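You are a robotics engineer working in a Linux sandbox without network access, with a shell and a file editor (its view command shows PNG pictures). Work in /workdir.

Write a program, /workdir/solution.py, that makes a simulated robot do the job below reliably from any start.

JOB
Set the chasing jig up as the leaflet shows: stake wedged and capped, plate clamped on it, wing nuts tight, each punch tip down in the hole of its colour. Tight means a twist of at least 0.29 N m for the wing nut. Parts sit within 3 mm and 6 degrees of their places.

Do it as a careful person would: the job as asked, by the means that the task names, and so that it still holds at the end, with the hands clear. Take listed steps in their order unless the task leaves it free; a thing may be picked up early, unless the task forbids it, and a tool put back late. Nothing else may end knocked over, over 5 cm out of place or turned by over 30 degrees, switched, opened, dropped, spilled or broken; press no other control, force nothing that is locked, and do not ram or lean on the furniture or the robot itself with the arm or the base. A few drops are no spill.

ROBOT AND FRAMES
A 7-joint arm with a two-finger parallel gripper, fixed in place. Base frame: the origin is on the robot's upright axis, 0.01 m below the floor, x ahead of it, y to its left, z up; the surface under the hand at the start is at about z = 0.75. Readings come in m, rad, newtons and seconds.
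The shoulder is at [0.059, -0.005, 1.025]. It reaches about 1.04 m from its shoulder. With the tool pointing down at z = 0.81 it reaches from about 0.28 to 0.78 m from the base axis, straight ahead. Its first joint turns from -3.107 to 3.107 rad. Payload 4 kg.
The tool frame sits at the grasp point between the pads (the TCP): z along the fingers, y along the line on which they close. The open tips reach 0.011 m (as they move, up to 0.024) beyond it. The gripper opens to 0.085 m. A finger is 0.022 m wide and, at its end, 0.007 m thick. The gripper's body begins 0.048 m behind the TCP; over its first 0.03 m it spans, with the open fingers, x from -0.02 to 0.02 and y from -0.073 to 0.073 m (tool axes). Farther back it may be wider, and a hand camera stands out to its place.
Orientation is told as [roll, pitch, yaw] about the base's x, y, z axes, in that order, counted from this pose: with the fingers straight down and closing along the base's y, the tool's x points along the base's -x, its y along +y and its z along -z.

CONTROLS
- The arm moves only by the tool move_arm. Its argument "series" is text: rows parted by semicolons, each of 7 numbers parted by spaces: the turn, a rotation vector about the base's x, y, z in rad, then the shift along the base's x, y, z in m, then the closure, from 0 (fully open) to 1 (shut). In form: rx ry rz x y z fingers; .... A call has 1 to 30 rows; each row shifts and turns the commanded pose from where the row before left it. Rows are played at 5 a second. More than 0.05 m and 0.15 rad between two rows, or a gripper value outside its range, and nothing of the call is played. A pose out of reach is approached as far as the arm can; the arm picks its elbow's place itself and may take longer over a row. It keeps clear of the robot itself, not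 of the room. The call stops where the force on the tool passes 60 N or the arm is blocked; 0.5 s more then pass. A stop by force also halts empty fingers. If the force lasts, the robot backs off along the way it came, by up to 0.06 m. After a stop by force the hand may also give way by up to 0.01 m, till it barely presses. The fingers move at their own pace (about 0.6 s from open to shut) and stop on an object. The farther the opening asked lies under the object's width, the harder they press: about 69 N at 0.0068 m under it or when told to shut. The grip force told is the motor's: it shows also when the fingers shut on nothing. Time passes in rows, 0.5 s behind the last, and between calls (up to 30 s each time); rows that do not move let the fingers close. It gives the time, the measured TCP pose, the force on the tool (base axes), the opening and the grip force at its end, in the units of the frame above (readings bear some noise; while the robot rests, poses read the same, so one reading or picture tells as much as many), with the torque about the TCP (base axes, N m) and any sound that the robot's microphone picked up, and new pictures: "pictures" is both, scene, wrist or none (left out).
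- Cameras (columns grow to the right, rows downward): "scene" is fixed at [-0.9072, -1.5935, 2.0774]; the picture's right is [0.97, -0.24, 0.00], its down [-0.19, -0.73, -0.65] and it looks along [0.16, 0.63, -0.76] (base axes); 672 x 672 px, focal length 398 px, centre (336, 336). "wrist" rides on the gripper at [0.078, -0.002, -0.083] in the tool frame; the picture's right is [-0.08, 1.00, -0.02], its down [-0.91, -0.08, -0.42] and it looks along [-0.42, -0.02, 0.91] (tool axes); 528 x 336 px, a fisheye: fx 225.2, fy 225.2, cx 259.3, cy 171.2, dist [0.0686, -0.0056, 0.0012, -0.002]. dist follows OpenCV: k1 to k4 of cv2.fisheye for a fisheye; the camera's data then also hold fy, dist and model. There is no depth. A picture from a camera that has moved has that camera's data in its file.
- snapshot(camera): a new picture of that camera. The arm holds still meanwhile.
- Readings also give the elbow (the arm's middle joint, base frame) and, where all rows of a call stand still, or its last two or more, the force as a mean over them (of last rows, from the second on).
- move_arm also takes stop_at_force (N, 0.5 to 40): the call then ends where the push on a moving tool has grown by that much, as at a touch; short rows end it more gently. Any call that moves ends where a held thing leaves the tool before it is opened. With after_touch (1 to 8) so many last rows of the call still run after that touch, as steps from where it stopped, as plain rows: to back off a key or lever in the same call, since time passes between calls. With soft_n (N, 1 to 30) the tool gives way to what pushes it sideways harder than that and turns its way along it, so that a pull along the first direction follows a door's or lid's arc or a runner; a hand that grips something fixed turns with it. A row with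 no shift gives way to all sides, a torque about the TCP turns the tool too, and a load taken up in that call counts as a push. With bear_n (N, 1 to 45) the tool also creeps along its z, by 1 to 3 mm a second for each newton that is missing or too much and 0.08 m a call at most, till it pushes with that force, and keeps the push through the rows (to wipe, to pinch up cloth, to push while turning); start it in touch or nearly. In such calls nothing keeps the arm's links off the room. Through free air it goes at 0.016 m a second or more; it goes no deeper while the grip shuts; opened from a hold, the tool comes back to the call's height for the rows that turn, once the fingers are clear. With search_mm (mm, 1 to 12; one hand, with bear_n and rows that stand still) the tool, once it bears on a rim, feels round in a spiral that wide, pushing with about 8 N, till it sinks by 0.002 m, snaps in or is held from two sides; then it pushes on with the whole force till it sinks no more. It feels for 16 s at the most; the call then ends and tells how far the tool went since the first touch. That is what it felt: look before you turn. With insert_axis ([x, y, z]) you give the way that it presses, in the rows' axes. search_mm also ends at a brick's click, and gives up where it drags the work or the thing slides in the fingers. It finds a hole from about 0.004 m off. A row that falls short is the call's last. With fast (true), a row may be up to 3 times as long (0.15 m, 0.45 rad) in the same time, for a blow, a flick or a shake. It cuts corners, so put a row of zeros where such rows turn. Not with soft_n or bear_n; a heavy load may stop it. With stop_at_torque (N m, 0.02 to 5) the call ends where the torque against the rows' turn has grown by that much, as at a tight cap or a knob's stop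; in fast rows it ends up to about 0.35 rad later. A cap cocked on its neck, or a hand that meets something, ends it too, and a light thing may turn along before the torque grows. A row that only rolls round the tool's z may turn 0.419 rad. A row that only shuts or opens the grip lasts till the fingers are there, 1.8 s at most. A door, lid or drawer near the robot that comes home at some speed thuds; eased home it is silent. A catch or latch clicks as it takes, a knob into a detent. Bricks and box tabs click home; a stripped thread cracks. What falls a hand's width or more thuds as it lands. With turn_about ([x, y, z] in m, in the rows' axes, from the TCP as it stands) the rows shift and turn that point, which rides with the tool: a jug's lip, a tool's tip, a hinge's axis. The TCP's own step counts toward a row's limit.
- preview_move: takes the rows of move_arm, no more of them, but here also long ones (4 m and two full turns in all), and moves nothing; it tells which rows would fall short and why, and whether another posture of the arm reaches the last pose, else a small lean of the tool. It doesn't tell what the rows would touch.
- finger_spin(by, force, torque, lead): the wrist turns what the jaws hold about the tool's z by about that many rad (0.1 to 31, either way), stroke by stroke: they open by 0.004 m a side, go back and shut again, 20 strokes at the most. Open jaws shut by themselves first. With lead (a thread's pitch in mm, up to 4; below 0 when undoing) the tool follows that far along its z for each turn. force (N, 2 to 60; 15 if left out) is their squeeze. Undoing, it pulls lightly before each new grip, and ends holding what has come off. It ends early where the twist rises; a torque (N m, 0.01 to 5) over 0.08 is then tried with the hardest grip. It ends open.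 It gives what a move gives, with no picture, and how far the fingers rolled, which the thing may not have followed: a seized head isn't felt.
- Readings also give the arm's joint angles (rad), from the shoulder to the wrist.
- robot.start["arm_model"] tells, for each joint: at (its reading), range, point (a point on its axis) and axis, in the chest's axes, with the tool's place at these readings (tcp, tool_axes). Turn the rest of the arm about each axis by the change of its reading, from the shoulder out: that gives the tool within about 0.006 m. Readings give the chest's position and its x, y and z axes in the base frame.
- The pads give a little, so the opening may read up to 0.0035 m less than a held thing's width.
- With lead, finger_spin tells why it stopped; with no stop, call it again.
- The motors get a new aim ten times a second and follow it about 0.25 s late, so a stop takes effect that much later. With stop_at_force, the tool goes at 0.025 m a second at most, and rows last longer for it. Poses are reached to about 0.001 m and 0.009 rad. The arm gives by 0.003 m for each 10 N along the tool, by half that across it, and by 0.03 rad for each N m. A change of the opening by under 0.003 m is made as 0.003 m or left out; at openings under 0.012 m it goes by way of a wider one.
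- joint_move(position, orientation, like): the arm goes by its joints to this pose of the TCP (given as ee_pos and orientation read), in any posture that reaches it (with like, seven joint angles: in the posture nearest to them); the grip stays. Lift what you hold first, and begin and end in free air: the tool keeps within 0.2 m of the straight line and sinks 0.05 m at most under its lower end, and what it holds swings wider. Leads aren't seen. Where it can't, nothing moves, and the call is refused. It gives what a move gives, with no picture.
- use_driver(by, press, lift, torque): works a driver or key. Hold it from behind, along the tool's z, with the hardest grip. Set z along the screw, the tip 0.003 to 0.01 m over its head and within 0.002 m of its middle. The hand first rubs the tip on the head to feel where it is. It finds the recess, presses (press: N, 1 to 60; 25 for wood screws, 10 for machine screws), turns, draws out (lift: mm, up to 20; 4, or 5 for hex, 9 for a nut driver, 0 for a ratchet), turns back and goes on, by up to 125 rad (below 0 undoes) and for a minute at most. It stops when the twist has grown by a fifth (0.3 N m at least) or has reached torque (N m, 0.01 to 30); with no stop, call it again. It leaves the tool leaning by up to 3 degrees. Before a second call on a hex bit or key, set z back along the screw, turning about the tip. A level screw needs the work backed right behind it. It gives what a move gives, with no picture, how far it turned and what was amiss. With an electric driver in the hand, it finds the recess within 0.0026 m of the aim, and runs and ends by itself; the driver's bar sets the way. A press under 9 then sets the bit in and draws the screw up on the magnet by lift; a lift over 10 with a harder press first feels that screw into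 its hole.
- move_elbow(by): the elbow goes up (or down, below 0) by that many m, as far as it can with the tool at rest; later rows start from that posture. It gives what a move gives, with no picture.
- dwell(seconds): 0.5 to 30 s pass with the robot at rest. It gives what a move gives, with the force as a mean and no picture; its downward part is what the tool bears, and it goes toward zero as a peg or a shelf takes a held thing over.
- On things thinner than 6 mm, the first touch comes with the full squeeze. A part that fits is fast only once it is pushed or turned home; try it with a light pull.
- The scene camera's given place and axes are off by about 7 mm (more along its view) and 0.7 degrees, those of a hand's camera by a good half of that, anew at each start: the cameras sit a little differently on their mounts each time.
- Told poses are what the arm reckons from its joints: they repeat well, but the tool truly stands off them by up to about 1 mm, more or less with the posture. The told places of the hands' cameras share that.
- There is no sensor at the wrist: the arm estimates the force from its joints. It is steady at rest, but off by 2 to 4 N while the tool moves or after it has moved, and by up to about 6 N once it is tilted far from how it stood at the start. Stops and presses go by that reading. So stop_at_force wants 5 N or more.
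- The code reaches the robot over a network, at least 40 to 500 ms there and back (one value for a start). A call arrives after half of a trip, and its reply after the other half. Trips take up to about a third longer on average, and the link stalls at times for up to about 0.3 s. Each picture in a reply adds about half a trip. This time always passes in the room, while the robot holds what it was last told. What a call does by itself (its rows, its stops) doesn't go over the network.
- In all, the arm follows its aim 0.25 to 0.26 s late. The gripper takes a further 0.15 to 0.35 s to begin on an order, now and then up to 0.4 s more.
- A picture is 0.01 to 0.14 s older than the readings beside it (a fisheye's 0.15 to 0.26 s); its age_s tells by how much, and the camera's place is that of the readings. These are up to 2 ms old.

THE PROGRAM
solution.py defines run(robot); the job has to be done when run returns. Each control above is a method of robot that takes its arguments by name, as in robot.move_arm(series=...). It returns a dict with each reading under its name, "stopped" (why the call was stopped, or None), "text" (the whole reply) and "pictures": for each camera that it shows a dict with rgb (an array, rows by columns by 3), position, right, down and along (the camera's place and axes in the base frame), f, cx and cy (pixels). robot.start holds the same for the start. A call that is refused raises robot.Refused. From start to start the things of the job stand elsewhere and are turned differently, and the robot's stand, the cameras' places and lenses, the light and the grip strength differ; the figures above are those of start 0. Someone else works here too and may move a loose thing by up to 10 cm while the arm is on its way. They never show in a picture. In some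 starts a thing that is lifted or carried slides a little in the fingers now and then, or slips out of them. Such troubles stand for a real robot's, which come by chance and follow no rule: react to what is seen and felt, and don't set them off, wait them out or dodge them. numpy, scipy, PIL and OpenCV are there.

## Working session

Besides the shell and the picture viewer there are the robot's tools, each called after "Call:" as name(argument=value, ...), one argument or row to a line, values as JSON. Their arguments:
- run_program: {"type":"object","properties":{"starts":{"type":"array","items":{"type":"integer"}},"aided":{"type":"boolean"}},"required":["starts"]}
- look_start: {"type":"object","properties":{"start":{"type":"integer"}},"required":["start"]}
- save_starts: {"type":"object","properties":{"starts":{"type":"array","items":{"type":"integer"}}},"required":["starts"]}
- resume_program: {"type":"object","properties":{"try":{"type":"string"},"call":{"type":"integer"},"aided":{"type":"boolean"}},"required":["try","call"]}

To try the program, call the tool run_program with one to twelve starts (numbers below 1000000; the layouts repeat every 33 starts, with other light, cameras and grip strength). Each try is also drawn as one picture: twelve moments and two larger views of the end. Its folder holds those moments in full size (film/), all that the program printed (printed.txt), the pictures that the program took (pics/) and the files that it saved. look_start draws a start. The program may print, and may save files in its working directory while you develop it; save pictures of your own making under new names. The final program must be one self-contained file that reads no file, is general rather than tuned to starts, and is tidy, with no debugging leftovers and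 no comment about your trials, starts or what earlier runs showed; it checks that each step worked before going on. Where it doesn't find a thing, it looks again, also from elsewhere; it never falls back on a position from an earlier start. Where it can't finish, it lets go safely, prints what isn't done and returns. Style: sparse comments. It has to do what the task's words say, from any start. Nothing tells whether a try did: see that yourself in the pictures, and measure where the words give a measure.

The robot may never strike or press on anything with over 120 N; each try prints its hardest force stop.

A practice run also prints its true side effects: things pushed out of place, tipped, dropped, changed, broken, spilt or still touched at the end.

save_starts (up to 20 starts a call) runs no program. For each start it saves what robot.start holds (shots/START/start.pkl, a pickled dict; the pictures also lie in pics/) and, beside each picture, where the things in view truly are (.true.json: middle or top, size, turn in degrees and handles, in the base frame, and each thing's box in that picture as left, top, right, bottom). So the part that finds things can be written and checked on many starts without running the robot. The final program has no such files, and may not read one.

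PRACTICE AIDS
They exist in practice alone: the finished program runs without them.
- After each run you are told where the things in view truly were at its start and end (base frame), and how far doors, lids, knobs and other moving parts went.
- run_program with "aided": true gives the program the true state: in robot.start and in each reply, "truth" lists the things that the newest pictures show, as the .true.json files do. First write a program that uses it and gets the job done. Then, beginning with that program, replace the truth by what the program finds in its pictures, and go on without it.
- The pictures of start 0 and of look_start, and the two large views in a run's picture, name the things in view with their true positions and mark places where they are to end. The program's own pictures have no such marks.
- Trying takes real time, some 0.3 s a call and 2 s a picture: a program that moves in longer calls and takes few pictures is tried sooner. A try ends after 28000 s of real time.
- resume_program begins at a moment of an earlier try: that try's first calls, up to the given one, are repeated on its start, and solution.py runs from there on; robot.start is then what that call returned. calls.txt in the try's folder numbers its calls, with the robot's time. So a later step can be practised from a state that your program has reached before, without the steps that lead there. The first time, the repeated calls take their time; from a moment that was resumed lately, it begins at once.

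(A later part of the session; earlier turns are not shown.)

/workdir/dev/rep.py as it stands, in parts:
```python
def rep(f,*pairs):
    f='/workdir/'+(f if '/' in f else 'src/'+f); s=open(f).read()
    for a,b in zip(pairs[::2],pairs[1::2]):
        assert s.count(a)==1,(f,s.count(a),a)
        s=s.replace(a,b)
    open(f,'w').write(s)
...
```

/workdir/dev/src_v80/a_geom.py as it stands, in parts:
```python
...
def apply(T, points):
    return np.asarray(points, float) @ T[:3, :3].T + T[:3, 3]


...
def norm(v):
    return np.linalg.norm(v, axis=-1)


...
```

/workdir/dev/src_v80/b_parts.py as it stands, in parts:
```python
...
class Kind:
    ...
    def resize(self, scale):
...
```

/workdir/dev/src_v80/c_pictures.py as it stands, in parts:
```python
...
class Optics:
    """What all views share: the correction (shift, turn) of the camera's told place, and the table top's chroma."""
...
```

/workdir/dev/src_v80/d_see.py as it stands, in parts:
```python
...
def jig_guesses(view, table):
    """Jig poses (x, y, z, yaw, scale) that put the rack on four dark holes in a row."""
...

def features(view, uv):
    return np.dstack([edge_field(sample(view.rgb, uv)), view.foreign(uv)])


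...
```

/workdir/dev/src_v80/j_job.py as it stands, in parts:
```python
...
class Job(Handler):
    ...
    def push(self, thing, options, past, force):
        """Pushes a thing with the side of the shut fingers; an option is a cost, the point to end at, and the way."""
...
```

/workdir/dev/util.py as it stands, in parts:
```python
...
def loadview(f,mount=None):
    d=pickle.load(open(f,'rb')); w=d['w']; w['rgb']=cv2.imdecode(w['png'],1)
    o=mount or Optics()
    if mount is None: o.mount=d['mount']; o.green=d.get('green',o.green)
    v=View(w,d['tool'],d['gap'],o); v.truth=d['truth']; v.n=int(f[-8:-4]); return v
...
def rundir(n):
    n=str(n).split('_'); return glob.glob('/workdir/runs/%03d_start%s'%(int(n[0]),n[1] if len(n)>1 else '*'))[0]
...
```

View /workdir/pics/m.png

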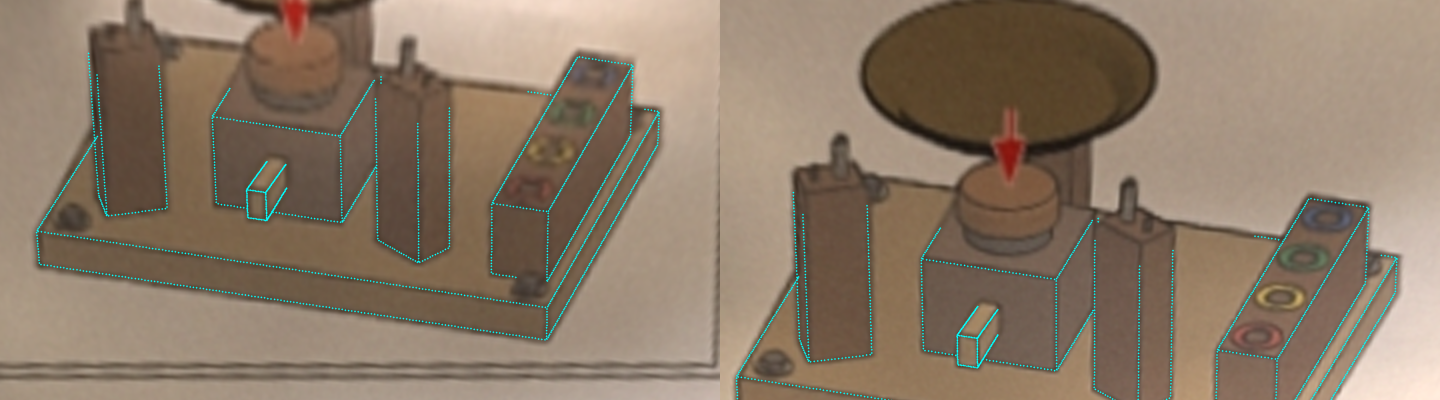

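Call:
resume_program(
  try="081_start3086",
  call=100,
  aided=true,
)

```text
start 3086: the program ran to its end; ended at 347 s after 25 calls; force stops 0; side effects: cb wedge is still touched; picture: runs/084_start3086/film.png
truly, at the start (base frame, m): round steel stake middle [0.151, 0.777, 0.78], turned -31.0 degrees; pale wedge middle [-0.046, 0.715, 0.75], turned -95.0 degrees; leather cap middle [0.041, 0.798, 0.749], turned -140.0 degrees; fish scale plate middle [0.096, 0.569, 0.749], turned -16.0 degrees; clamp dog middle [0.739, 0.196, 0.745], turned 3.0 degrees; clamp dog middle [0.167, 0.396, 0.745], turned -21.0 degrees; clamp dog middle [0.429, 0.239, 0.745], turned -101.0 degrees; red banded punch middle [0.513, 0.332, 0.797], turned 168.0 degrees; yellow banded punch middle [0.638, 0.275, 0.797], turned 126.0 degrees; green banded punch middle [0.555, 0.313, 0.797], turned -59.0 degrees; blue banded punch middle [0.596, 0.294, 0.797], turned -61.0 degrees; wing nut middle [0.62, 0.452, 0.748], turned -161.0 degrees; wing nut middle [0.375, 0.253, 0.748], turned -151.0 degrees; stake keeper middle [0.212, 0.674, 0.76], turned -37.0 degrees
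truly, at the end (base frame, m): round steel stake middle [0.311, 0.467, 0.814], turned -37.0 degrees; leather cap middle [0.041, 0.798, 0.749], turned -140.0 degrees; fish scale plate middle [0.096, 0.569, 0.749], turned -16.0 degrees; clamp dog middle [0.739, 0.196, 0.745], turned 3.0 degrees; clamp dog middle [0.167, 0.396, 0.745], turned -21.0 degrees; clamp dog middle [0.429, 0.239, 0.745], turned -101.0 degrees; red banded punch middle [0.513, 0.332, 0.797], turned 168.0 degrees; yellow banded punch middle [0.638, 0.275, 0.797], turned 126.0 degrees; green banded punch middle [0.555, 0.313, 0.797], turned -59.0 degrees; blue banded punch middle [0.596, 0.294, 0.797], turned -61.0 degrees; wing nut middle [0.496, 0.212, 0.748], turned 143.0 degrees; wing nut middle [0.375, 0.253, 0.748], turned -151.0 degrees; stake keeper middle [0.212, 0.674, 0.76], turned -37.0 degrees; punch stand middle [0.576, 0.304, 0.766], turned -25.0 degrees
7.8 F 0.6 1.5 w -37.2 (6, 0.798) 0.814   []
15.8 F 0.5 0.4 w -28.6 (0, 0.797) 0.814   []
17.8 F 0.8 0.0 w -27.2 (0, 0.797) 0.814   []
20.0 F 1.0 0.5 w -25.0 (0, 0.797) 0.814   []
21.6 F 0.9 0.3 w -23.6 (0, 0.797) 0.814   []
24.0 F 0.8 0.8 w -21.4 (0, 0.797) 0.814   []
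25.3 F -1.0 1.0 w -20.0 (0, 0.797) 0.814   []
25.6 F -3.3 1.2 w -20.0 (1, 0.797) 0.814   []
26.0 F -6.2 0.9 w -20.0 (1, 0.797) 0.814   []
26.3 F -9.7 1.8 w -20.0 (1, 0.798) 0.814   []
26.7 F -13.1 2.6 w -20.0 (3, 0.798) 0.814   []
27.0 F -14.5 2.3 w -20.0 (3, 0.798) 0.814   []
27.1 F -18.0 3.3 w -19.2 (4, 0.799) 0.814   []
27.4 F -20.4 3.2 w -18.6 (4, 0.799) 0.814   []
27.7 F -24.0 4.1 w -18.6 (4, 0.799) 0.814   []
27.9 F -25.8 4.8 w -18.6 (4, 0.799) 0.814   []
28.2 F -29.1 5.9 w -18.6 (4, 0.799) 0.814   []
28.4 F -32.6 7.4 w -18.6 (4, 0.799) 0.814   []
28.7 F -36.0 8.9 w -18.6 (4, 0.799) 0.814   []
28.9 F -39.1 10.6 w -18.6 (4, 0.799) 0.814   []
29.1 F -40.7 11.1 w -18.6 (4, 0.799) 0.814   []
28.9 F -34.4 8.3 w -17.8 (4, 0.799) 0.814   []
28.5 F -26.8 5.6 w -18.6 (4, 0.799) 0.814   []
28.2 F -17.6 2.8 w -18.6 (3, 0.798) 0.814   []
27.5 F -10.3 1.8 w -18.6 (3, 0.798) 0.814   []
```

```bash
cd /workdir && paste <(sed -n 38,80p runs/080_start3086/calls.txt) <(sed -n 38,80p runs/081_start3086/calls.txt); ls runs/080_start3086/pics | grep wrist.png | tr '\n' ' '
```

```text
38 128.8 s move_arm	38 132.1 s move_arm
39 133.3 s move_arm	39 136.7 s move_arm
40 137.8 s joint_move	40 141.1 s joint_move
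41 139.4 s move_arm	41 142.6 s move_arm
42 140.7 s move_arm	42 143.7 s move_arm
43 142.9 s move_arm	43 146.5 s move_arm
44 147.2 s joint_move	44 151.0 s joint_move
45 148.7 s move_arm	45 152.4 s move_arm
46 149.9 s move_arm	46 153.8 s move_arm
47 153.2 s move_arm	47 157.1 s move_arm
48 154.4 s move_arm	48 158.3 s move_arm
49 163.9 s joint_move	49 167.9 s joint_move
50 165.3 s move_arm	50 169.3 s move_arm
51 166.5 s move_arm	51 170.6 s move_arm
52 169.7 s move_arm	52 173.6 s move_arm
53 171.0 s move_arm	53 175.2 s move_arm
54 172.6 s move_arm	54 176.5 s move_arm
55 173.8 s move_arm	55 178.4 s move_arm
56 175.7 s move_arm	56 180.0 s move_arm
57 177.2 s move_arm	57 182.0 s joint_move
58 179.4 s joint_move	58 184.0 s joint_move
59 181.3 s joint_move	59 186.1 s joint_move
60 183.6 s joint_move	60 188.2 s joint_move
61 185.6 s joint_move	61 189.4 s move_arm
62 186.8 s move_arm	62 191.6 s move_arm
63 188.8 s move_arm	63 196.7 s move_arm
64 190.2 s move_arm	64 199.3 s move_arm
65 195.4 s move_arm	65 200.9 s move_arm
66 197.7 s move_arm	66 202.1 s move_arm
67 199.5 s move_arm	67 203.9 s move_arm
68 200.7 s move_arm	68 206.9 s joint_move
69 202.2 s move_arm	69 209.8 s joint_move
70 205.1 s joint_move	70 211.6 s move_arm
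71 208.2 s joint_move	71 212.8 s move_arm
72 210.0 s move_arm	72 218.8 s joint_move
73 211.2 s move_arm	73 220.1 s move_arm
74 217.1 s joint_move	74 222.4 s move_arm
75 218.4 s move_arm	75 229.4 s joint_move
76 220.6 s move_arm	76 236.5 s joint_move
77 227.6 s joint_move	77 237.9 s move_arm
78 234.8 s joint_move	78 239.1 s move_arm
79 236.2 s move_arm	79 242.2 s move_arm
80 237.3 s move_arm	80 243.7 s move_arm
000_wrist.png 003_wrist.png 006_wrist.png 009_wrist.png 012_wrist.png 014_wrist.png 017_wrist.png 020_wrist.png 023_wrist.png 026_wrist.png 028_wrist.png 031_wrist.png 034_wrist.png 037_wrist.png 039_wrist.png 042_wrist.png 047_wrist.png 050_wrist.png 054_wrist.png 059_wrist.png 065_wrist.png 071_wrist.png 076_wrist.png 084_wrist.png 091_wrist.png 097_wrist.png 099_wrist.png 106_wrist.png 110_wrist.png 121_wrist.png 161_wrist.png 164_wrist.png 166_wrist.png 168_wrist.png 170_wrist.png 173_wrist.png 176_wrist.png 178_wrist.png 211_wrist.png 213_wrist.png 216_wrist.png 218_wrist.png 220_wrist.png 222_wrist.png 224_wrist.png 226_wrist.png 
```

```bash
cd /workdir && cat > dev/pull.py <<'E'
import numpy as np
def run(robot):
    r=robot.start; yaw=r['orientation'][2]; way=np.array([np.cos(yaw),np.sin(yaw),0])
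    if way@np.array(r['ee_pos'])<0: way=-way
    p0=np.array(r['ee_pos']); side=np.cross([0,0,1],way)
    def go(d,g=1):
        v=way*d
        r=robot.move_arm(series=f"0 0 0 {v[0]:.5f} {v[1]:.5f} 0 {g}"+f"; 0 0 0 0 0 0 {g}"*3,pictures='wrist')
        T={t['name']:t for t in r['truth']}
        w,s=T.get('pale wedge'),T.get('round steel stake')
        print(round((np.array(r['ee_pos'])-p0)@way*1000,1),'F',round(np.array(r['ft_force'])@way,1),r['ft_force'][2],'w',w and s and round((np.array(w['centre'])-s['centre'])@way*1000,1),w and (w['tilt'],w['yaw'],w['centre']),r['finger_gap'],r['stopped'] or '',[l for l in r['text'].split('\n') if 'sound' in l or 'heard' in l or 'click' in l])
        return -np.array(r['ft_force'])@way
    go(0.012); go(0.010); go(.003); go(.003); go(.002); go(-.005); go(-.003); go(0,.6); go(0.026,.6); go(0,1)
    for i in range(12): go(-0.0015)
E
cp dev/pull.py solution.py
```

```text
(no output)
```

Call:
resume_program(
  try="081_start3086",
  call=100,
  aided=true,
)

```text
start 3086: the program ran to its end; ended at 342 s after 22 calls; force stops 0; side effects: cb wedge is still touched; picture: runs/085_start3086/film.png
truly, at the start (base frame, m): round steel stake middle [0.151, 0.777, 0.78], turned -31.0 degrees; pale wedge middle [-0.046, 0.715, 0.75], turned -95.0 degrees; leather cap middle [0.041, 0.798, 0.749], turned -140.0 degrees; fish scale plate middle [0.096, 0.569, 0.749], turned -16.0 degrees; clamp dog middle [0.739, 0.196, 0.745], turned 3.0 degrees; clamp dog middle [0.167, 0.396, 0.745], turned -21.0 degrees; clamp dog middle [0.429, 0.239, 0.745], turned -101.0 degrees; red banded punch middle [0.513, 0.332, 0.797], turned 168.0 degrees; yellow banded punch middle [0.638, 0.275, 0.797], turned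 126.0 degrees; green banded punch middle [0.555, 0.313, 0.797], turned -59.0 degrees; blue banded punch middle [0.596, 0.294, 0.797], turned -61.0 degrees; wing nut middle [0.62, 0.452, 0.748], turned -161.0 degrees; wing nut middle [0.375, 0.253, 0.748], turned -151.0 degrees; stake keeper middle [0.212, 0.674, 0.76], turned -37.0 degrees
truly, at the end (base frame, m): round steel stake middle [0.311, 0.467, 0.814], turned -37.0 degrees; pale wedge middle [0.289, 0.436, 0.798], turned -37.0 degrees; leather cap middle [0.041, 0.798, 0.749], turned -140.0 degrees; fish scale plate middle [0.096, 0.569, 0.749], turned -16.0 degrees; clamp dog middle [0.739, 0.196, 0.745], turned 3.0 degrees; clamp dog middle [0.167, 0.396, 0.745], turned -21.0 degrees; clamp dog middle [0.429, 0.239, 0.745], turned -101.0 degrees; red banded punch middle [0.513, 0.332, 0.797], turned 168.0 degrees; yellow banded punch middle [0.638, 0.275, 0.797], turned 126.0 degrees; green banded punch middle [0.555, 0.313, 0.797], turned -59.0 degrees; blue banded punch middle [0.596, 0.294, 0.797], turned -61.0 degrees; wing nut middle [0.496, 0.212, 0.748], turned 143.0 degrees; wing nut middle [0.375, 0.253, 0.748], turned -151.0 degrees; stake keeper middle [0.212, 0.674, 0.76], turned -37.0 degrees; punch stand middle [0.576, 0.304, 0.766], turned -25.0 degrees; leaflet middle [0.535, 0.751, 0.876], turned -39.0 degrees
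11.9 F 0.3 1.6 w -33.6 (0, -37.0, [0.291, 0.44, 0.797]) 0.0  []
21.7 F 0.5 0.3 w -23.6 (0, -37.0, [0.297, 0.448, 0.797]) 0.0  []
24.6 F 0.9 0.0 w -20.8 (0, -37.0, [0.299, 0.45, 0.797]) 0.0  []
25.8 F -2.8 1.2 w -20.0 (2, -37.0, [0.299, 0.451, 0.798]) 0.0  []
26.1 F -4.6 0.9 w -20.0 (2, -37.0, [0.299, 0.451, 0.798]) 0.0  []
24.8 F 1.2 0.6 w -20.0 (2, -37.0, [0.299, 0.451, 0.798]) 0.0  []
21.9 F 1.3 1.0 w -20.0 (2, -37.0, [0.299, 0.451, 0.798]) 0.0  []
21.8 F 1.2 0.8 w -20.0 (2, -37.0, [0.299, 0.451, 0.798]) 0.034  []
47.3 F 0.1 1.4 w -20.0 (2, -37.0, [0.299, 0.451, 0.798]) 0.034  []
47.7 F -0.6 1.2 w -20.0 (2, -37.0, [0.299, 0.451, 0.798]) 0.0125  []
47.5 F 1.3 1.4 w -20.0 (2, -37.0, [0.299, 0.451, 0.798]) 0.0125  []
45.2 F 0.2 1.1 w -23.0 (2, -37.0, [0.298, 0.448, 0.798]) 0.0125  []
43.8 F 0.1 1.4 w -24.4 (2, -37.0, [0.297, 0.447, 0.798]) 0.0125  []
42.4 F 0.1 1.8 w -25.2 (2, -37.0, [0.297, 0.446, 0.798]) 0.0125  []
40.2 F 0.6 1.5 w -27.2 (2, -37.0, [0.295, 0.445, 0.798]) 0.0125  []
39.1 F 0.0 1.7 w -28.0 (2, -37.0, [0.295, 0.444, 0.798]) 0.0125  []
37.5 F 0.2 2.3 w -30.2 (2, -37.0, [0.294, 0.442, 0.798]) 0.0125  []
36.5 F 0.4 2.3 w -30.8 (2, -37.0, [0.293, 0.442, 0.798]) 0.0125  []
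34.4 F 0.5 2.1 w -33.0 (2, -37.0, [0.292, 0.44, 0.798]) 0.0125  []
33.4 F 1.0 2.1 w -34.4 (2, -37.0, [0.291, 0.439, 0.798]) 0.0125  []
31.4 F 1.3 2.6 w -35.8 (2, -37.0, [0.29, 0.438, 0.798]) 0.0125  []
29.8 F 0.9 2.1 w -38.0 (2, -37.0, [0.289, 0.436, 0.799]) 0.0125  []
```

Call:
resume_program(
  try="080_start3086",
  call=103,
  aided=true,
)

```text
start 3086: the program ran to its end; ended at 342 s after 22 calls; force stops 0; side effects: cb wedge is still touched; picture: runs/086_start3086/film.png
truly, at the start (base frame, m): round steel stake middle [0.151, 0.777, 0.78], turned -31.0 degrees; pale wedge middle [-0.046, 0.715, 0.75], turned -95.0 degrees; leather cap middle [0.041, 0.798, 0.749], turned -140.0 degrees; fish scale plate middle [0.096, 0.569, 0.749], turned -16.0 degrees; clamp dog middle [0.739, 0.196, 0.745], turned 3.0 degrees; clamp dog middle [0.167, 0.396, 0.745], turned -21.0 degrees; clamp dog middle [0.429, 0.239, 0.745], turned -101.0 degrees; red banded punch middle [0.513, 0.332, 0.797], turned 168.0 degrees; yellow banded punch middle [0.638, 0.275, 0.797], turned 126.0 degrees; green banded punch middle [0.555, 0.313, 0.797], turned -59.0 degrees; blue banded punch middle [0.596, 0.294, 0.797], turned -61.0 degrees; wing nut middle [0.62, 0.452, 0.748], turned -161.0 degrees; wing nut middle [0.375, 0.253, 0.748], turned -151.0 degrees; stake keeper middle [0.212, 0.674, 0.76], turned -37.0 degrees
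truly, at the end (base frame, m): round steel stake middle [0.311, 0.467, 0.814], turned -37.0 degrees; pale wedge middle [0.291, 0.439, 0.797], turned -37.0 degrees; leather cap middle [0.041, 0.798, 0.749], turned -140.0 degrees; fish scale plate middle [0.096, 0.569, 0.749], turned -16.0 degrees; clamp dog middle [0.739, 0.196, 0.745], turned 3.0 degrees; clamp dog middle [0.167, 0.396, 0.745], turned -21.0 degrees; clamp dog middle [0.429, 0.239, 0.745], turned -101.0 degrees; red banded punch middle [0.513, 0.332, 0.797], turned 168.0 degrees; yellow banded punch middle [0.638, 0.275, 0.797], turned 126.0 degrees; green banded punch middle [0.555, 0.313, 0.797], turned -59.0 degrees; blue banded punch middle [0.596, 0.294, 0.797], turned -61.0 degrees; wing nut middle [0.496, 0.212, 0.748], turned 143.0 degrees; wing nut middle [0.375, 0.253, 0.748], turned -151.0 degrees; stake keeper middle [0.212, 0.674, 0.76], turned -37.0 degrees; punch stand middle [0.576, 0.304, 0.766], turned -25.0 degrees; leaflet middle [0.535, 0.751, 0.876], turned -39.0 degrees
11.2 F 0.5 1.3 w -33.0 (0, -36.0, [0.292, 0.44, 0.797]) 0.0  []
21.7 F 0.3 0.0 w -23.0 (0, -37.0, [0.298, 0.448, 0.797]) 0.0  []
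25.0 F 1.0 -0.1 w -20.2 (0, -37.0, [0.3, 0.45, 0.797]) 0.0  []
26.8 F -1.8 0.2 w -18.6 (1, -37.0, [0.3, 0.452, 0.797]) 0.0  []
28.4 F -2.9 -0.1 w -17.2 (1, -37.0, [0.301, 0.453, 0.798]) 0.0  []
24.6 F 0.8 0.3 w -16.6 (1, -37.0, [0.302, 0.453, 0.797]) 0.0  []
21.6 F 1.0 0.9 w -16.6 (1, -37.0, [0.302, 0.453, 0.797]) 0.0  []
21.5 F 0.7 0.6 w -16.6 (1, -37.0, [0.302, 0.453, 0.797]) 0.034  []
47.2 F 0.1 1.3 w -16.6 (1, -37.0, [0.302, 0.453, 0.797]) 0.034  []
47.1 F -0.4 1.1 w -16.6 (1, -37.0, [0.302, 0.453, 0.797]) 0.0125  []
46.8 F 2.5 1.4 w -17.2 (1, -37.0, [0.301, 0.453, 0.797]) 0.0125  []
46.1 F 3.7 1.3 w -18.0 (1, -37.0, [0.301, 0.452, 0.798]) 0.0125  []
43.1 F 0.4 1.8 w -20.8 (1, -37.0, [0.299, 0.45, 0.797]) 0.0125  []
41.9 F 0.5 1.8 w -21.6 (1, -37.0, [0.299, 0.449, 0.797]) 0.0125  []
40.0 F 0.8 1.6 w -24.4 (1, -37.0, [0.297, 0.447, 0.797]) 0.0125  []
39.0 F 0.4 1.5 w -25.2 (1, -37.0, [0.297, 0.446, 0.797]) 0.0125  []
36.7 F 0.3 2.0 w -26.6 (1, -37.0, [0.296, 0.445, 0.797]) 0.0125  []
36.0 F 0.7 2.3 w -28.0 (1, -37.0, [0.295, 0.444, 0.797]) 0.0125  []
34.6 F 0.6 2.0 w -29.4 (1, -37.0, [0.294, 0.443, 0.797]) 0.0125  []
32.5 F 0.8 2.0 w -31.6 (1, -37.0, [0.293, 0.441, 0.797]) 0.0125  []
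31.4 F 1.4 2.5 w -32.2 (1, -37.0, [0.292, 0.441, 0.797]) 0.0125  []
29.7 F 0.8 2.3 w -34.4 (1, -37.0, [0.291, 0.439, 0.797]) 0.0125  []
```

```bash
cd /workdir && sed -e 's/go(.002); go(-.005); go(-.003)/go(.010); go(.010); go(.006); go(-.024); go(-.007)/' -e 's/range(12)/range(8)/' dev/pull.py > solution.py
```

```text
(no output)
```

Call:
resume_program(
  try="081_start3086",
  call=100,
  aided=true,
)

```text
start 3086: the program ran to its end; ended at 338 s after 20 calls; force stops 0; side effects: cb wedge is still touched; picture: runs/087_start3086/film.png
truly, at the start (base frame, m): round steel stake middle [0.151, 0.777, 0.78], turned -31.0 degrees; pale wedge middle [-0.046, 0.715, 0.75], turned -95.0 degrees; leather cap middle [0.041, 0.798, 0.749], turned -140.0 degrees; fish scale plate middle [0.096, 0.569, 0.749], turned -16.0 degrees; clamp dog middle [0.739, 0.196, 0.745], turned 3.0 degrees; clamp dog middle [0.167, 0.396, 0.745], turned -21.0 degrees; clamp dog middle [0.429, 0.239, 0.745], turned -101.0 degrees; red banded punch middle [0.513, 0.332, 0.797], turned 168.0 degrees; yellow banded punch middle [0.638, 0.275, 0.797], turned 126.0 degrees; green banded punch middle [0.555, 0.313, 0.797], turned -59.0 degrees; blue banded punch middle [0.596, 0.294, 0.797], turned -61.0 degrees; wing nut middle [0.62, 0.452, 0.748], turned -161.0 degrees; wing nut middle [0.375, 0.253, 0.748], turned -151.0 degrees; stake keeper middle [0.212, 0.674, 0.76], turned -37.0 degrees
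truly, at the end (base frame, m): round steel stake middle [0.311, 0.467, 0.814], turned -37.0 degrees; pale wedge middle [0.293, 0.441, 0.798], turned -37.0 degrees; leather cap middle [0.041, 0.798, 0.749], turned -140.0 degrees; fish scale plate middle [0.096, 0.569, 0.749], turned -16.0 degrees; clamp dog middle [0.739, 0.196, 0.745], turned 3.0 degrees; clamp dog middle [0.167, 0.396, 0.745], turned -21.0 degrees; clamp dog middle [0.429, 0.239, 0.745], turned -101.0 degrees; red banded punch middle [0.513, 0.332, 0.797], turned 168.0 degrees; yellow banded punch middle [0.638, 0.275, 0.797], turned 126.0 degrees; green banded punch middle [0.555, 0.313, 0.797], turned -59.0 degrees; blue banded punch middle [0.596, 0.294, 0.797], turned -61.0 degrees; wing nut middle [0.496, 0.212, 0.748], turned 143.0 degrees; wing nut middle [0.375, 0.253, 0.748], turned -151.0 degrees; stake keeper middle [0.212, 0.674, 0.76], turned -37.0 degrees; punch stand middle [0.576, 0.304, 0.766], turned -25.0 degrees; leaflet middle [0.535, 0.751, 0.876], turned -39.0 degrees
11.9 F 0.3 1.6 w -33.6 (0, -37.0, [0.291, 0.44, 0.797]) 0.0  []
21.7 F 0.5 0.3 w -23.6 (0, -37.0, [0.297, 0.448, 0.797]) 0.0  []
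24.6 F 0.9 0.0 w -20.8 (0, -37.0, [0.299, 0.45, 0.797]) 0.0  []
25.8 F -2.8 1.2 w -20.0 (2, -37.0, [0.299, 0.451, 0.798]) 0.0  []
26.6 F -17.3 2.9 w -20.0 (4, -37.0, [0.299, 0.451, 0.799]) 0.0  []
27.8 F -32.4 8.3 w -19.4 (4, -37.0, [0.3, 0.451, 0.799]) 0.0  []
28.4 F -41.0 12.2 w -18.6 (4, -37.0, [0.3, 0.452, 0.799]) 0.0  []
27.0 F -2.9 0.6 w -18.6 (3, -37.0, [0.3, 0.452, 0.798]) 0.0  []
23.1 F 1.2 0.0 w -18.6 (3, -37.0, [0.3, 0.452, 0.798]) 0.0  []
23.0 F 1.2 0.1 w -18.6 (3, -37.0, [0.3, 0.452, 0.798]) 0.034  []
48.1 F 1.2 0.4 w -18.6 (3, -37.0, [0.3, 0.452, 0.798]) 0.034  []
49.2 F 0.6 0.1 w -19.4 (2, -37.0, [0.3, 0.451, 0.798]) 0.0125  []
49.0 F 2.2 0.2 w -19.4 (3, -37.0, [0.3, 0.451, 0.798]) 0.0125  []
48.5 F 5.6 0.2 w -20.0 (3, -37.0, [0.299, 0.451, 0.798]) 0.0125  []
44.4 F 1.3 0.5 w -24.4 (3, -37.0, [0.297, 0.447, 0.798]) 0.0125  []
43.1 F 0.8 0.4 w -25.8 (2, -37.0, [0.296, 0.446, 0.798]) 0.0125  []
41.5 F 0.8 0.5 w -26.6 (2, -37.0, [0.296, 0.445, 0.798]) 0.0125  []
40.1 F 0.7 0.7 w -28.0 (2, -37.0, [0.295, 0.444, 0.798]) 0.0125  []
38.0 F 0.8 0.5 w -30.2 (2, -37.0, [0.294, 0.442, 0.798]) 0.0125  []
37.0 F 0.6 0.9 w -31.6 (2, -37.0, [0.293, 0.441, 0.798]) 0.0125  []
```

```bash
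cd /workdir && cat > /tmp/j.py <<'E'
exec(open('/workdir/dev/util.py').read())
o=Optics(); fs=sorted(glob.glob(rundir('81_3091')+'/v*.pkl')); V=[loadview(f,o) for f in fs[:9]]; JIG.resize(1)
print([v.n for v in V])
for v in V[:2]:
    for g in jig_guesses(v,.745):
        F=Fit(JIG.shape,[v],sized_pose,g,[.02,.02,.003,.1,.1],[8,6,4,3]); print(v.n,g,F.x,F.quality)
        if F.quality>.65: F0=F
V=V[1:]
F=Fit(JIG.shape,V,sized_pose,np.r_[F0.x,np.zeros(6)],[.01,.01,.02,.05,.05]+[.004]*3+[.007]*3,[10,8,6,4,3,2,2],calibrate=True); print(F.x,F.quality)
F=Fit(JIG.shape,V,sized_pose,np.r_[F0.x,np.zeros(6)],[.01,.01,.02,.05,.05]+[.004]*3+[.007]*3,[20,16,13,10,8,6,4,3,2,2],calibrate=True); print(F.x,F.quality)
E
python3 /tmp/j.py; grep -h "\] jig \[" runs/*/log.txt | sed 's/.*jig \[ *//; s/\]//' | awk '{print $3,$5}' | sort -n | awk '{printf "%s/%.3f ",$1,$2}'
```

```text
[3, 5, 7, 9, 11, 13, 15, 17, 19]
5 [0.407  0.3983 0.7532 0.7497 0.8864] [0.4077 0.3999 0.7532 0.7389 0.8886] 0.900163666121113
5 [ 0.6196  0.2127  0.7532 -2.3919  0.8864] [ 0.619   0.2111  0.7532 -2.4036  0.8911] 0.539906103286385
[ 0.4096  0.4093  0.7487  0.709   0.9354  0.0021  0.0069 -0.0163  0.0024 -0.0069  0.0291] 0.471167093091911
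[ 0.409   0.4194  0.7304  0.7382  0.9649 -0.0034 -0.0004 -0.0103  0.0015 -0.      0.0009] 0.9016942474389283
0.7304/0.964 0.7306/1.084 0.731/0.967 0.7313/1.097 0.7315/1.074 0.7315/1.077 0.7319/1.040 0.7319/1.097 0.732/1.075 0.7322/1.092 0.7323/1.054 0.7323/1.055 0.7324/1.056 0.7324/1.076 0.7328/1.052 0.7329/1.046 0.7329/1.065 0.7331/1.042 0.7332/0.995 0.7333/1.066 0.7334/0.992 0.7334/1.032 0.7334/1.041 0.7335/1.041 0.7335/1.065 0.7335/1.066 0.7336/1.034 0.7336/1.065 0.7336/1.066 0.7337/0.989 0.7337/0.993 0.7337/0.995 0.7337/1.065 0.7338/0.978 0.7338/0.979 0.7338/1.040 0.7341/1.078 0.7341/1.079 0.7342/0.988 0.7342/0.989 0.7343/0.986 0.7343/0.990 0.7343/1.079 0.7344/1.076 0.7345/1.078 0.7346/1.076 0.7349/0.987 0.7354/0.986 0.7357/1.103 0.736/1.100 0.7361/1.101 0.7363/1.101 0.7368/0.982 0.737/0.979 0.737/0.980 0.7371/0.981 0.7372/1.095 0.7373/0.982 0.7373/1.103 0.7374/1.104 0.7379/1.100 0.7383/1.048 0.7385/1.047 0.7388/1.076 0.7393/0.960 0.7395/0.959 0.7395/0.960 0.7395/1.075 0.7397/1.069 0.7397/1.074 0.74/1.071 0.7401/1.003 0.7401/1.006 0.7404/1.003 0.741/0.999 0.7413/0.999 0.7413/1.001 0.7417/0.962 0.742/0.961 0.742/0.963 0.742/0.989 0.7421/1.104 0.7423/0.962 0.7424/0.989 0.7425/0.991 0.7425/1.107 0.7426/0.982 0.7426/0.986 0.7426/0.987 0.7427/0.985 0.7427/0.986 0.7428/1.102 0.7432/0.976 0.7433/1.105 0.7436/0.985 0.7436/1.060 0.7438/0.978 0.7448/1.057 0.7451/1.057 0.7453/1.091 0.7455/1.061 0.7455/1.091 0.7455/1.092 0.7462/1.053 0.7462/1.089 0.7465/1.052 0.7465/1.052 0.7465/1.053 0.7468/1.052 0.7468/1.093 0.7469/1.092 0.747/1.049 0.7473/1.049 0.7473/1.075 0.7473/1.084 0.7474/1.060 0.7475/1.048 0.7477/1.073 0.7478/1.046 0.7478/1.093 0.7479/1.081 0.7481/1.091 0.7482/1.062 0.7482/1.074 0.7489/1.057 0.7494/1.003 0.7495/1.001 0.7495/1.002 0.7495/1.004 0.7496/0.991 0.7497/1.002 0.7498/1.052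 0.7498/1.053 0.7499/0.987 0.7499/0.990 0.75/1.051 0.7501/0.988 0.7501/1.002 0.7503/1.054 0.7504/0.991 
```

```bash
cd /workdir && cat dev/rep.py; grep -n "CALIBRATION\]" -A6 src/h_look.py; grep -n "def drive_wedge" -A8 src/j_job.py; grep -n "def sized_pose" -A4 src/d_see.py
```

```text
def rep(f,*pairs):
    f='/workdir/'+(f if '/' in f else 'src/'+f); s=open(f).read()
    for a,b in zip(pairs[::2],pairs[1::2]):
        assert s.count(a)==1,(f,s.count(a),a)
        s=s.replace(a,b)
    open(f,'w').write(s)
def cut(f,a,b,new):
    """replace from the start of a up to the start of b (None: the end)"""
    f='/workdir/'+(f if '/' in f else 'src/'+f); s=open(f).read()
    assert s.count(a)==1,(f,s.count(a),a)
    i=s.index(a); j=s.index(b,i+1) if b else len(s)
    open(f,'w').write(s[:i]+new+s[j:])
61:                                                   0.28 if pitch else 0.24) for yaw, pitch in CALIBRATION]
62-        fit = Fit(JIG.shape, self.views, sized_pose, np.r_[fit.x, np.zeros(6)],
63-                  [0.01, 0.01, 0.02, 0.05, 0.05] + [0.004] * 3 + [0.007] * 3, (10, 8, 6, 4, 3, 2, 2), calibrate=True)
64-        if fit.quality < 0.7:
65-            raise Trouble("the views of the jig do not agree")
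66-        arm.optics.mount = fit.x[5:]
67-        arm.optics.green = np.median([view.table_colour() for view in self.views], axis=0)
94:    def drive_wedge(self):
95-        goal = self.seat(WEDGE_SEAT, 0, SLOT_FLOOR)
96-        wedge = self.nearest(self.bench.placed, WEDGE, goal)
97-        if abs(self.push(wedge, [(0, apply(goal, np.array([-60.5, 0, 9]) * JIG.mm), goal[:3, 0])], 0.012, 9)) > 0.0045:
98-            raise Trouble("the wedge did not go home")
99-        self.confirm(wedge, goal)
100-
101-    def cap(self):
102-        self.fit_part(CAP, spun(self.seat(0, 0, CAP_SEAT), ALL_ROUND), 9)
25:def sized_pose(x):
26-    return flat(x[:3], x[3]) @ np.diag([x[4], x[4], x[4], 1])
27-
28-
29-def jig_guesses(view, table):
```

```bash
cd /workdir && python3 - <<'E'
exec(open('dev/rep.py').read())
rep('h_look.py','''        fit = Fit(JIG.shape, self.views, sized_pose, np.r_[fit.x, np.zeros(6)],
                  [0.01, 0.01, 0.02, 0.05, 0.05] + [0.004] * 3 + [0.007] * 3, (10, 8, 6, 4, 3, 2, 2), calibrate=True)
''','''        fit = calibrated(fit.x, self.views)
        log('calibrated', fit.x, round(fit.quality, 2))  #D
''')
rep('d_see.py','''def features(view, uv):''','''def calibrated(x, views):
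    """Fits the jig and the camera mount to some views, from a jig pose whose distance the first view left open."""
    spread, eye = [0.01, 0.01, 0.02, 0.05, 0.05] + [0.004] * 3 + [0.007] * 3, views[0].eye
    starts = [np.r_[eye + (x[:3] - eye) * k, x[3], x[4] * k, np.zeros(6)] for k in (0.92, 0.96, 1, 1.04, 1.08)]
    fits = [Fit(JIG.shape, views, sized_pose, start, spread, (18, 14, 10, 8, 6, 4, 3, 2, 2), calibrate=True) for start in starts]
    return max(fits, key=lambda fit: fit.quality)


def features(view, uv):''')
rep('j_job.py','''        if abs(self.push(wedge, [(0, apply(goal, np.array([-60.5, 0, 9]) * JIG.mm), goal[:3, 0])], 0.012, 9)) > 0.0045:''',
'''        # The taper is so slight that the wedge can be pushed too far.
        if self.push(wedge, [(0, apply(goal, np.array([-60.5, 0, 9]) * JIG.mm), goal[:3, 0])], 0.0035, 9) > 0.003:''')
E
cat > /tmp/j.py <<'E'
exec(open('/workdir/dev/util.py').read())
seen=set()
for r in sorted(glob.glob('/workdir/runs/*'),reverse=True):
    st=r.split('start')[1]; fs=sorted(glob.glob(r+'/v*.pkl'))
    try: head=open(r+'/log.txt').readline()
    except: continue
    if st in seen or len(fs)<12 or '0 find the jig' not in head: continue
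    seen.add(st)
    if len(seen)%2!=int(sys.argv[1]): continue
    o=Optics(); V=[loadview(f,o) for f in fs[:12]]; JIG.resize(1)
    for i,v in enumerate(V[:4]):
        F=max([Fit(JIG.shape,[v],sized_pose,g,[.02,.02,.003,.1,.1],[8,6,4,3]) for g in jig_guesses(v,.745)],key=lambda f:f.quality,default=None)
        if F and F.quality>.65: break
    V=V[i:i+8]; x=F.x; eye=V[0].eye; t=time.time()
    fits=[Fit(JIG.shape,V,sized_pose,np.r_[eye+(x[:3]-eye)*k,x[3],x[4]*k,np.zeros(6)],[.01,.01,.02,.05,.05]+[.004]*3+[.007]*3,(18,14,10,8,6,4,3,2,2),calibrate=True) for k in (.92,.96,1,1.04,1.08)]
    b=max(fits,key=lambda f:f.quality)
    print(st,i,round(F.quality,2),[round(float(f.quality),2) for f in fits],'spread',round(max(norm(f.x[:3]-b.x[:3]) for f in fits if f.quality>b.quality-.02)*1000,2),(b.x[5:8]*1000).round(0),round(time.time()-t,1),flush=True)
E
(OMP_NUM_THREADS=1 timeout 500 python3 /tmp/j.py 0 > /tmp/j0.txt & OMP_NUM_THREADS=1 timeout 500 python3 /tmp/j.py 1 > /tmp/j1.txt; wait); cat /tmp/j0.txt /tmp/j1.txt | wc -l; cat /tmp/j0.txt /tmp/j1.txt | python3 -c "
import sys,re
L=[l for l in sys.stdin]
for l in L:
    q=eval(re.search(r'\[.*?\]',l)[0]); w=l.split()
    if min(q)<.8 or float(w[2])<.78 or w[1]!='0' or float(w[9])>.3: print(l.strip())
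print(L[0])"
```

```text
95
3086 1 0.94 [0.47, 0.92, 0.92, 0.92, 0.92] spread 0.01 [ 1.  0. -5.] 1.7
3081 0 0.9 [0.43, 0.92, 0.92, 0.92, 0.92] spread 0.02 [ 2. -2. -3.] 1.7
3077 0 0.91 [0.42, 0.93, 0.93, 0.93, 0.93] spread 0.02 [-1.  3. -8.] 1.7
3054 2 0.9 [0.92, 0.92, 0.92, 0.92, 0.92] spread 0.02 [ 0. -2.  4.] 1.8
3052 0 0.87 [0.91, 0.91, 0.91, 0.91, 0.41] spread 0.01 [ 1. -2.  1.] 2.0
3043 0 0.81 [0.36, 0.88, 0.88, 0.88, 0.88] spread 0.01 [-2.  3.  3.] 2.0
3039 0 0.86 [0.42, 0.9, 0.9, 0.9, 0.9] spread 0.01 [ 1.  1. -1.] 1.9
3025 0 0.85 [0.43, 0.91, 0.91, 0.91, 0.91] spread 0.02 [1. 4. 1.] 2.0
3021 2 0.87 [0.89, 0.89, 0.89, 0.89, 0.89] spread 0.01 [-2. -6.  4.] 1.9
3015 1 0.92 [0.49, 0.92, 0.92, 0.92, 0.92] spread 0.02 [ 3.  7. -4.] 1.9
3011 0 0.88 [0.39, 0.93, 0.93, 0.93, 0.93] spread 0.01 [ 4. -1.  3.] 1.8
3003 2 0.87 [0.7, 0.89, 0.89, 0.89, 0.89] spread 0.01 [-4.  3. -8.] 1.6
151 0 0.92 [0.41, 0.91, 0.91, 0.91, 0.91] spread 0.0 [ 0.  4. -8.] 1.7
139 0 0.9 [0.33, 0.44, 0.89, 0.89, 0.89] spread 0.01 [-3. -0. -8.] 1.6
127 0 0.86 [0.36, 0.92, 0.92, 0.92, 0.92] spread 0.01 [ 1. -1. -7.] 1.8
123 0 0.82 [0.38, 0.9, 0.91, 0.9, 0.91] spread 0.01 [ 1. -0.  1.] 1.6
121 0 0.89 [0.48, 0.88, 0.88, 0.88, 0.88] spread 0.02 [  1.   4. -11.] 1.7
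117 2 0.87 [0.9, 0.9, 0.9, 0.9, 0.9] spread 0.02 [ 2.  0. -1.] 1.6
108 0 0.89 [0.66, 0.88, 0.88, 0.88, 0.88] spread 0.04 [-3.  3.  4.] 1.6
41 1 0.87 [0.91, 0.91, 0.91, 0.91, 0.91] spread 0.05 [-4. -5.  4.] 1.5
3091 1 0.9 [0.29, 0.37, 0.9, 0.9, 0.9] spread 0.01 [ -3.  -0. -10.] 1.7
3078 0 0.91 [0.9, 0.92, 0.92, 0.92, 0.92] spread 0.79 [ 1.  2. -6.] 1.7
3076 0 0.9 [0.41, 0.9, 0.9, 0.9, 0.9] spread 0.01 [-1. -3. -3.] 1.7
3072 0 0.9 [0.37, 0.89, 0.89, 0.89, 0.89] spread 0.01 [ 0. -2. -3.] 1.7
3070 1 0.82 [0.59, 0.91, 0.91, 0.91, 0.91] spread 0.01 [-1.  2.  3.] 1.7
3051 0 0.86 [0.39, 0.48, 0.9, 0.9, 0.9] spread 0.0 [-0.  3. -1.] 2.2
3045 0 0.88 [0.71, 0.88, 0.87, 0.88, 0.88] spread 0.04 [-2. -1.  1.] 2.0
3036 2 0.89 [0.91, 0.91, 0.91, 0.91, 0.36] spread 0.01 [-2.  4.  3.] 1.9
3034 0 0.89 [0.41, 0.92, 0.92, 0.92, 0.92] spread 0.01 [4. 4. 3.] 1.9
3020 0 0.85 [0.38, 0.88, 0.88, 0.88, 0.88] spread 0.01 [-0.  5. -2.] 1.9
3086 1 0.94 [0.47, 0.92, 0.92, 0.92, 0.92] spread 0.01 [ 1.  0. -5.] 1.7
Traceback (most recent call last):
  File "/tmp/j.py", line 14, in <module>
    V=V[i:i+8]; x=F.x; eye=V[0].eye; t=time.time()
                  ^^^
AttributeError: 'NoneType' object has no attribute 'x'
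```

```bash
cd /workdir && for s in 3070 3072 3074; do echo "## $s"; grep -E "wedge|slant" runs/078_start$s/log.txt | awk '/===== 3/,/===== 4/' | grep -E "sighted|slant|DROP|TROUBLE|plan" | cut -c1-130; done; grep -h "sighted wedge" runs/07[89]*/log.txt | awk '{print $NF}' | sort | uniq -c; cat dev/st.py; grep -n "log(\|draw(" src/h_look.py src/f_bench.py | cut -c1-220
```

```text
## 3070
[233] sighted wedge 0.04 1.21 rest 0/0 0 | err [ 0.3 -0.4  0.1] yaw -0.2 tilt 0 
[237]   slant rest 0/0 | err [-0.6  0.1  0.2] yaw -0.2 tilt 0 
[237] plan wedge inf
[258] sighted wedge 0.04 1.33 rest 0/0 0 | err [ 0.2 -3.   0. ] yaw -0.1 tilt 0 
[260]   slant rest 0/0 | err [0.1 0.1 0.2] yaw -0.1 tilt 0 
[260] plan wedge 0.43
[275] DROPPED wedge at [0.0307 0.5726 0.1493] from [0.0372 0.5749]
[275] TROUBLE the wedge is not where it was
[278] sighted wedge 0.16 1.38 rest 0/0 0 | err [-0.   0.1  5. ] yaw 0.1 tilt 176 
[280] sighted wedge 0.04 1.35 rest 0/0 0 | err [-0.2  0.6  5. ] yaw 0.2 tilt 176 
[282] sighted wedge 0.04 1.37 rest 0/0 0 | err [-0.2  0.5  5. ] yaw 0.1 tilt 176 
[284]   slant rest 0/0 | err [-0.3  0.4  5.1] yaw 0.2 tilt 176 
[284] plan wedge 0.51
## 3072
[130] sighted wedge 0.04 1.33 rest 0/0 0 | err [-0.6 -1.1 -0.2] yaw -0.4 tilt 0 
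[132]   slant rest 0/0 | err [-0.7 -0.9 -0.1] yaw -0.4 tilt 0 
[132] plan wedge 0.89
[148] DROPPED wedge at [0.1527 0.4666 0.215 ] from [-0.0037  0.6176]
[148] TROUBLE the wedge is not where it was
[153] sighted wedge 0.16 0.89 rest 0/0 1 | err [ 1.9  0.1 -6.7] yaw -0.0 tilt 175 
[155] sighted wedge 0.04 0.91 rest 0/0 1 | err [ 2.4  0.9 -6.7] yaw -0.2 tilt 175 
[159] sighted wedge 0.04 0.8 rest 96/94 11 | err [-0.8 -1.1  4.3] yaw -3.9 tilt 175 
[163] sighted wedge 0.04 0.87 rest 0/0 1 | err [ 2.4 -1.6 -6.7] yaw 0.1 tilt 175 
[168] sighted wedge 0.04 0.8 rest 1/0 13 | err [-0.9 -0.2  5.5] yaw -0.1 tilt 175 
[168]   slant rest 1/0 | err [-1.  -0.2  5.5] yaw -0.1 tilt 175 
[168] plan wedge inf
[188] sighted wedge 0.04 1.17 rest 0/0 0 | err [-3.3 -0.7  4.8] yaw 0.1 tilt 176 
[190]   slant rest 0/0 | err [ 0.5 -0.5  4.9] yaw 0.3 tilt 176 
[190] plan wedge 1.73
## 3074
[126] sighted wedge 0.04 1.19 rest 0/0 0 | err [-0.1 -0.4 -0.4] yaw -0.1 tilt 0 
[129]   slant rest 0/0 | err [-0.  -0.3 -0.4] yaw -0.1 tilt 0 
[129] plan wedge 0.96
[147] DROPPED wedge at [0.4255 0.0739 0.238 ] from [0.5451 0.3884]
[147] TROUBLE the wedge is not where it was
[152] sighted wedge 0.16 0.71 rest 90/90 24 | err [ -73.8 -185.5   24.8] yaw 35.2 tilt 176 
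[163] sighted wedge 0.16 0.67 rest 0/0 24 | err [-264.1 -288.8   28.8] yaw 38.8 tilt 176 
[167] sighted wedge 0.04 0.82 rest 0/0 24 
[169] sighted wedge 0.04 0.83 rest 90/90 24 
[171] sighted wedge 0.04 0.83 rest 90/90 24 
[173] sighted wedge 0.04 0.84 rest 0/0 24 
[180] sighted wedge 0.04 0.69 rest 90/90 24 
[180]   slant rest 90/90 
[180] plan wedge inf
[192] sighted wedge 0.16 0.86 rest 0/0 24 | err [-245.8 -215.4   28.8] yaw 40.0 tilt 176 
[197] sighted wedge 0.04 0.74 rest 90/90 24 
[208] sighted wedge 0.04 0.75 rest 0/0 24 | err [-242.9 -215.    28.8] yaw 39.2 tilt 176 
[216]   slant rest 90/90 
[216] plan wedge inf
[225] TROUBLE the wedge was not gripped
[247] sighted wedge 0.04 1.03 rest 0/0 0 | err [ 0.4 -0.3  4.6] yaw -0.2 tilt 176 
[251] sighted wedge 0.04 1.11 rest 0/0 0 | err [0.3 0.4 4.7] yaw -0.3 tilt 176 
[251]   slant rest 0/0 | err [0.4 0.3 4.8] yaw -0.3 tilt 176 
[251] plan wedge inf
[260] sighted wedge 0.16 0.79 rest 0/0 0 | err [-0.  -0.1  4.6] yaw -0.5 tilt 176 
[262] sighted wedge 0.04 1.03 rest 0/0 0 | err [-0.4  0.3  4.6] yaw -0.4 tilt 176 
[264] sighted wedge 0.04 1.04 rest 0/0 0 | err [-0.4  0.4  4.6] yaw -0.4 tilt 176 
[266]   slant rest 0/0 | err [0.  0.3 4.6] yaw -0.3 tilt 176 
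[266] plan wedge 1.63
     41 0
      5 175
     13 176
      6 24
     10 90
     21 96
exec(open('/workdir/dev/util.py').read())
import os,types
os.chdir('/tmp'); exec(open('/workdir/dev/hooks.py').read()); os.chdir('/workdir')
def log(*a): print(*a)
def job_at(start,i):
    r=rundir(start) if '_' in str(start) else sorted(glob.glob(f'/workdir/runs/*_start{start}'))[-1]
    j=Job.__new__(Job); j.arm=types.SimpleNamespace(optics=Optics(),gap=.06,joints=np.zeros(7)); j.held=None
    load_state(j,open(glob.glob(r+'/state_%02d_*'%i)[0]).read()); j.arm.aim=pose([.45,0,1.05],hand(np.pi)); j.dir=r; return j
src/h_look.py:63:        log('calibrated', fit.x, round(fit.quality, 2))  #D
src/h_look.py:103:            log('no way', bool(stops), arm.reply['stopped'])  #D
src/h_look.py:157:                    log('band look', thing.hole)  #D
src/h_look.py:158:        log('stock', [(t.kind.name, t.hole if t.kind is PUNCH else round(t.score, 2)) for t in bench.loose])  #D
src/h_look.py:185:            log('  alike', [(describe(t), round(s, 2)) for s, t in sorted((refined(kind, [T], views, keep) for T in lookalikes(thing)), key=lambda p: -p[0])[:3]] if kind is not STAKE else '')  #D
src/h_look.py:187:            log('  slant', describe(thing), terr(thing))  #D
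src/h_look.py:194:        log('punch', round(score, 2), self.bench.likeness(seen, views).round(2), describe(seen), len(views), terr(seen))  #D
src/f_bench.py:171:                log('  propped', round(score, 2), describe(seen), round((seen.floor - self.z) / MM), self.may_lean(seen, known), has_room(seen, known), terr(seen))  #D
src/f_bench.py:176:        for score, seen in found[:1]: log('sighted', thing.kind.name, reach, round(score, 2), describe(seen), round((seen.floor - self.z) / MM), terr(seen))  #D
```

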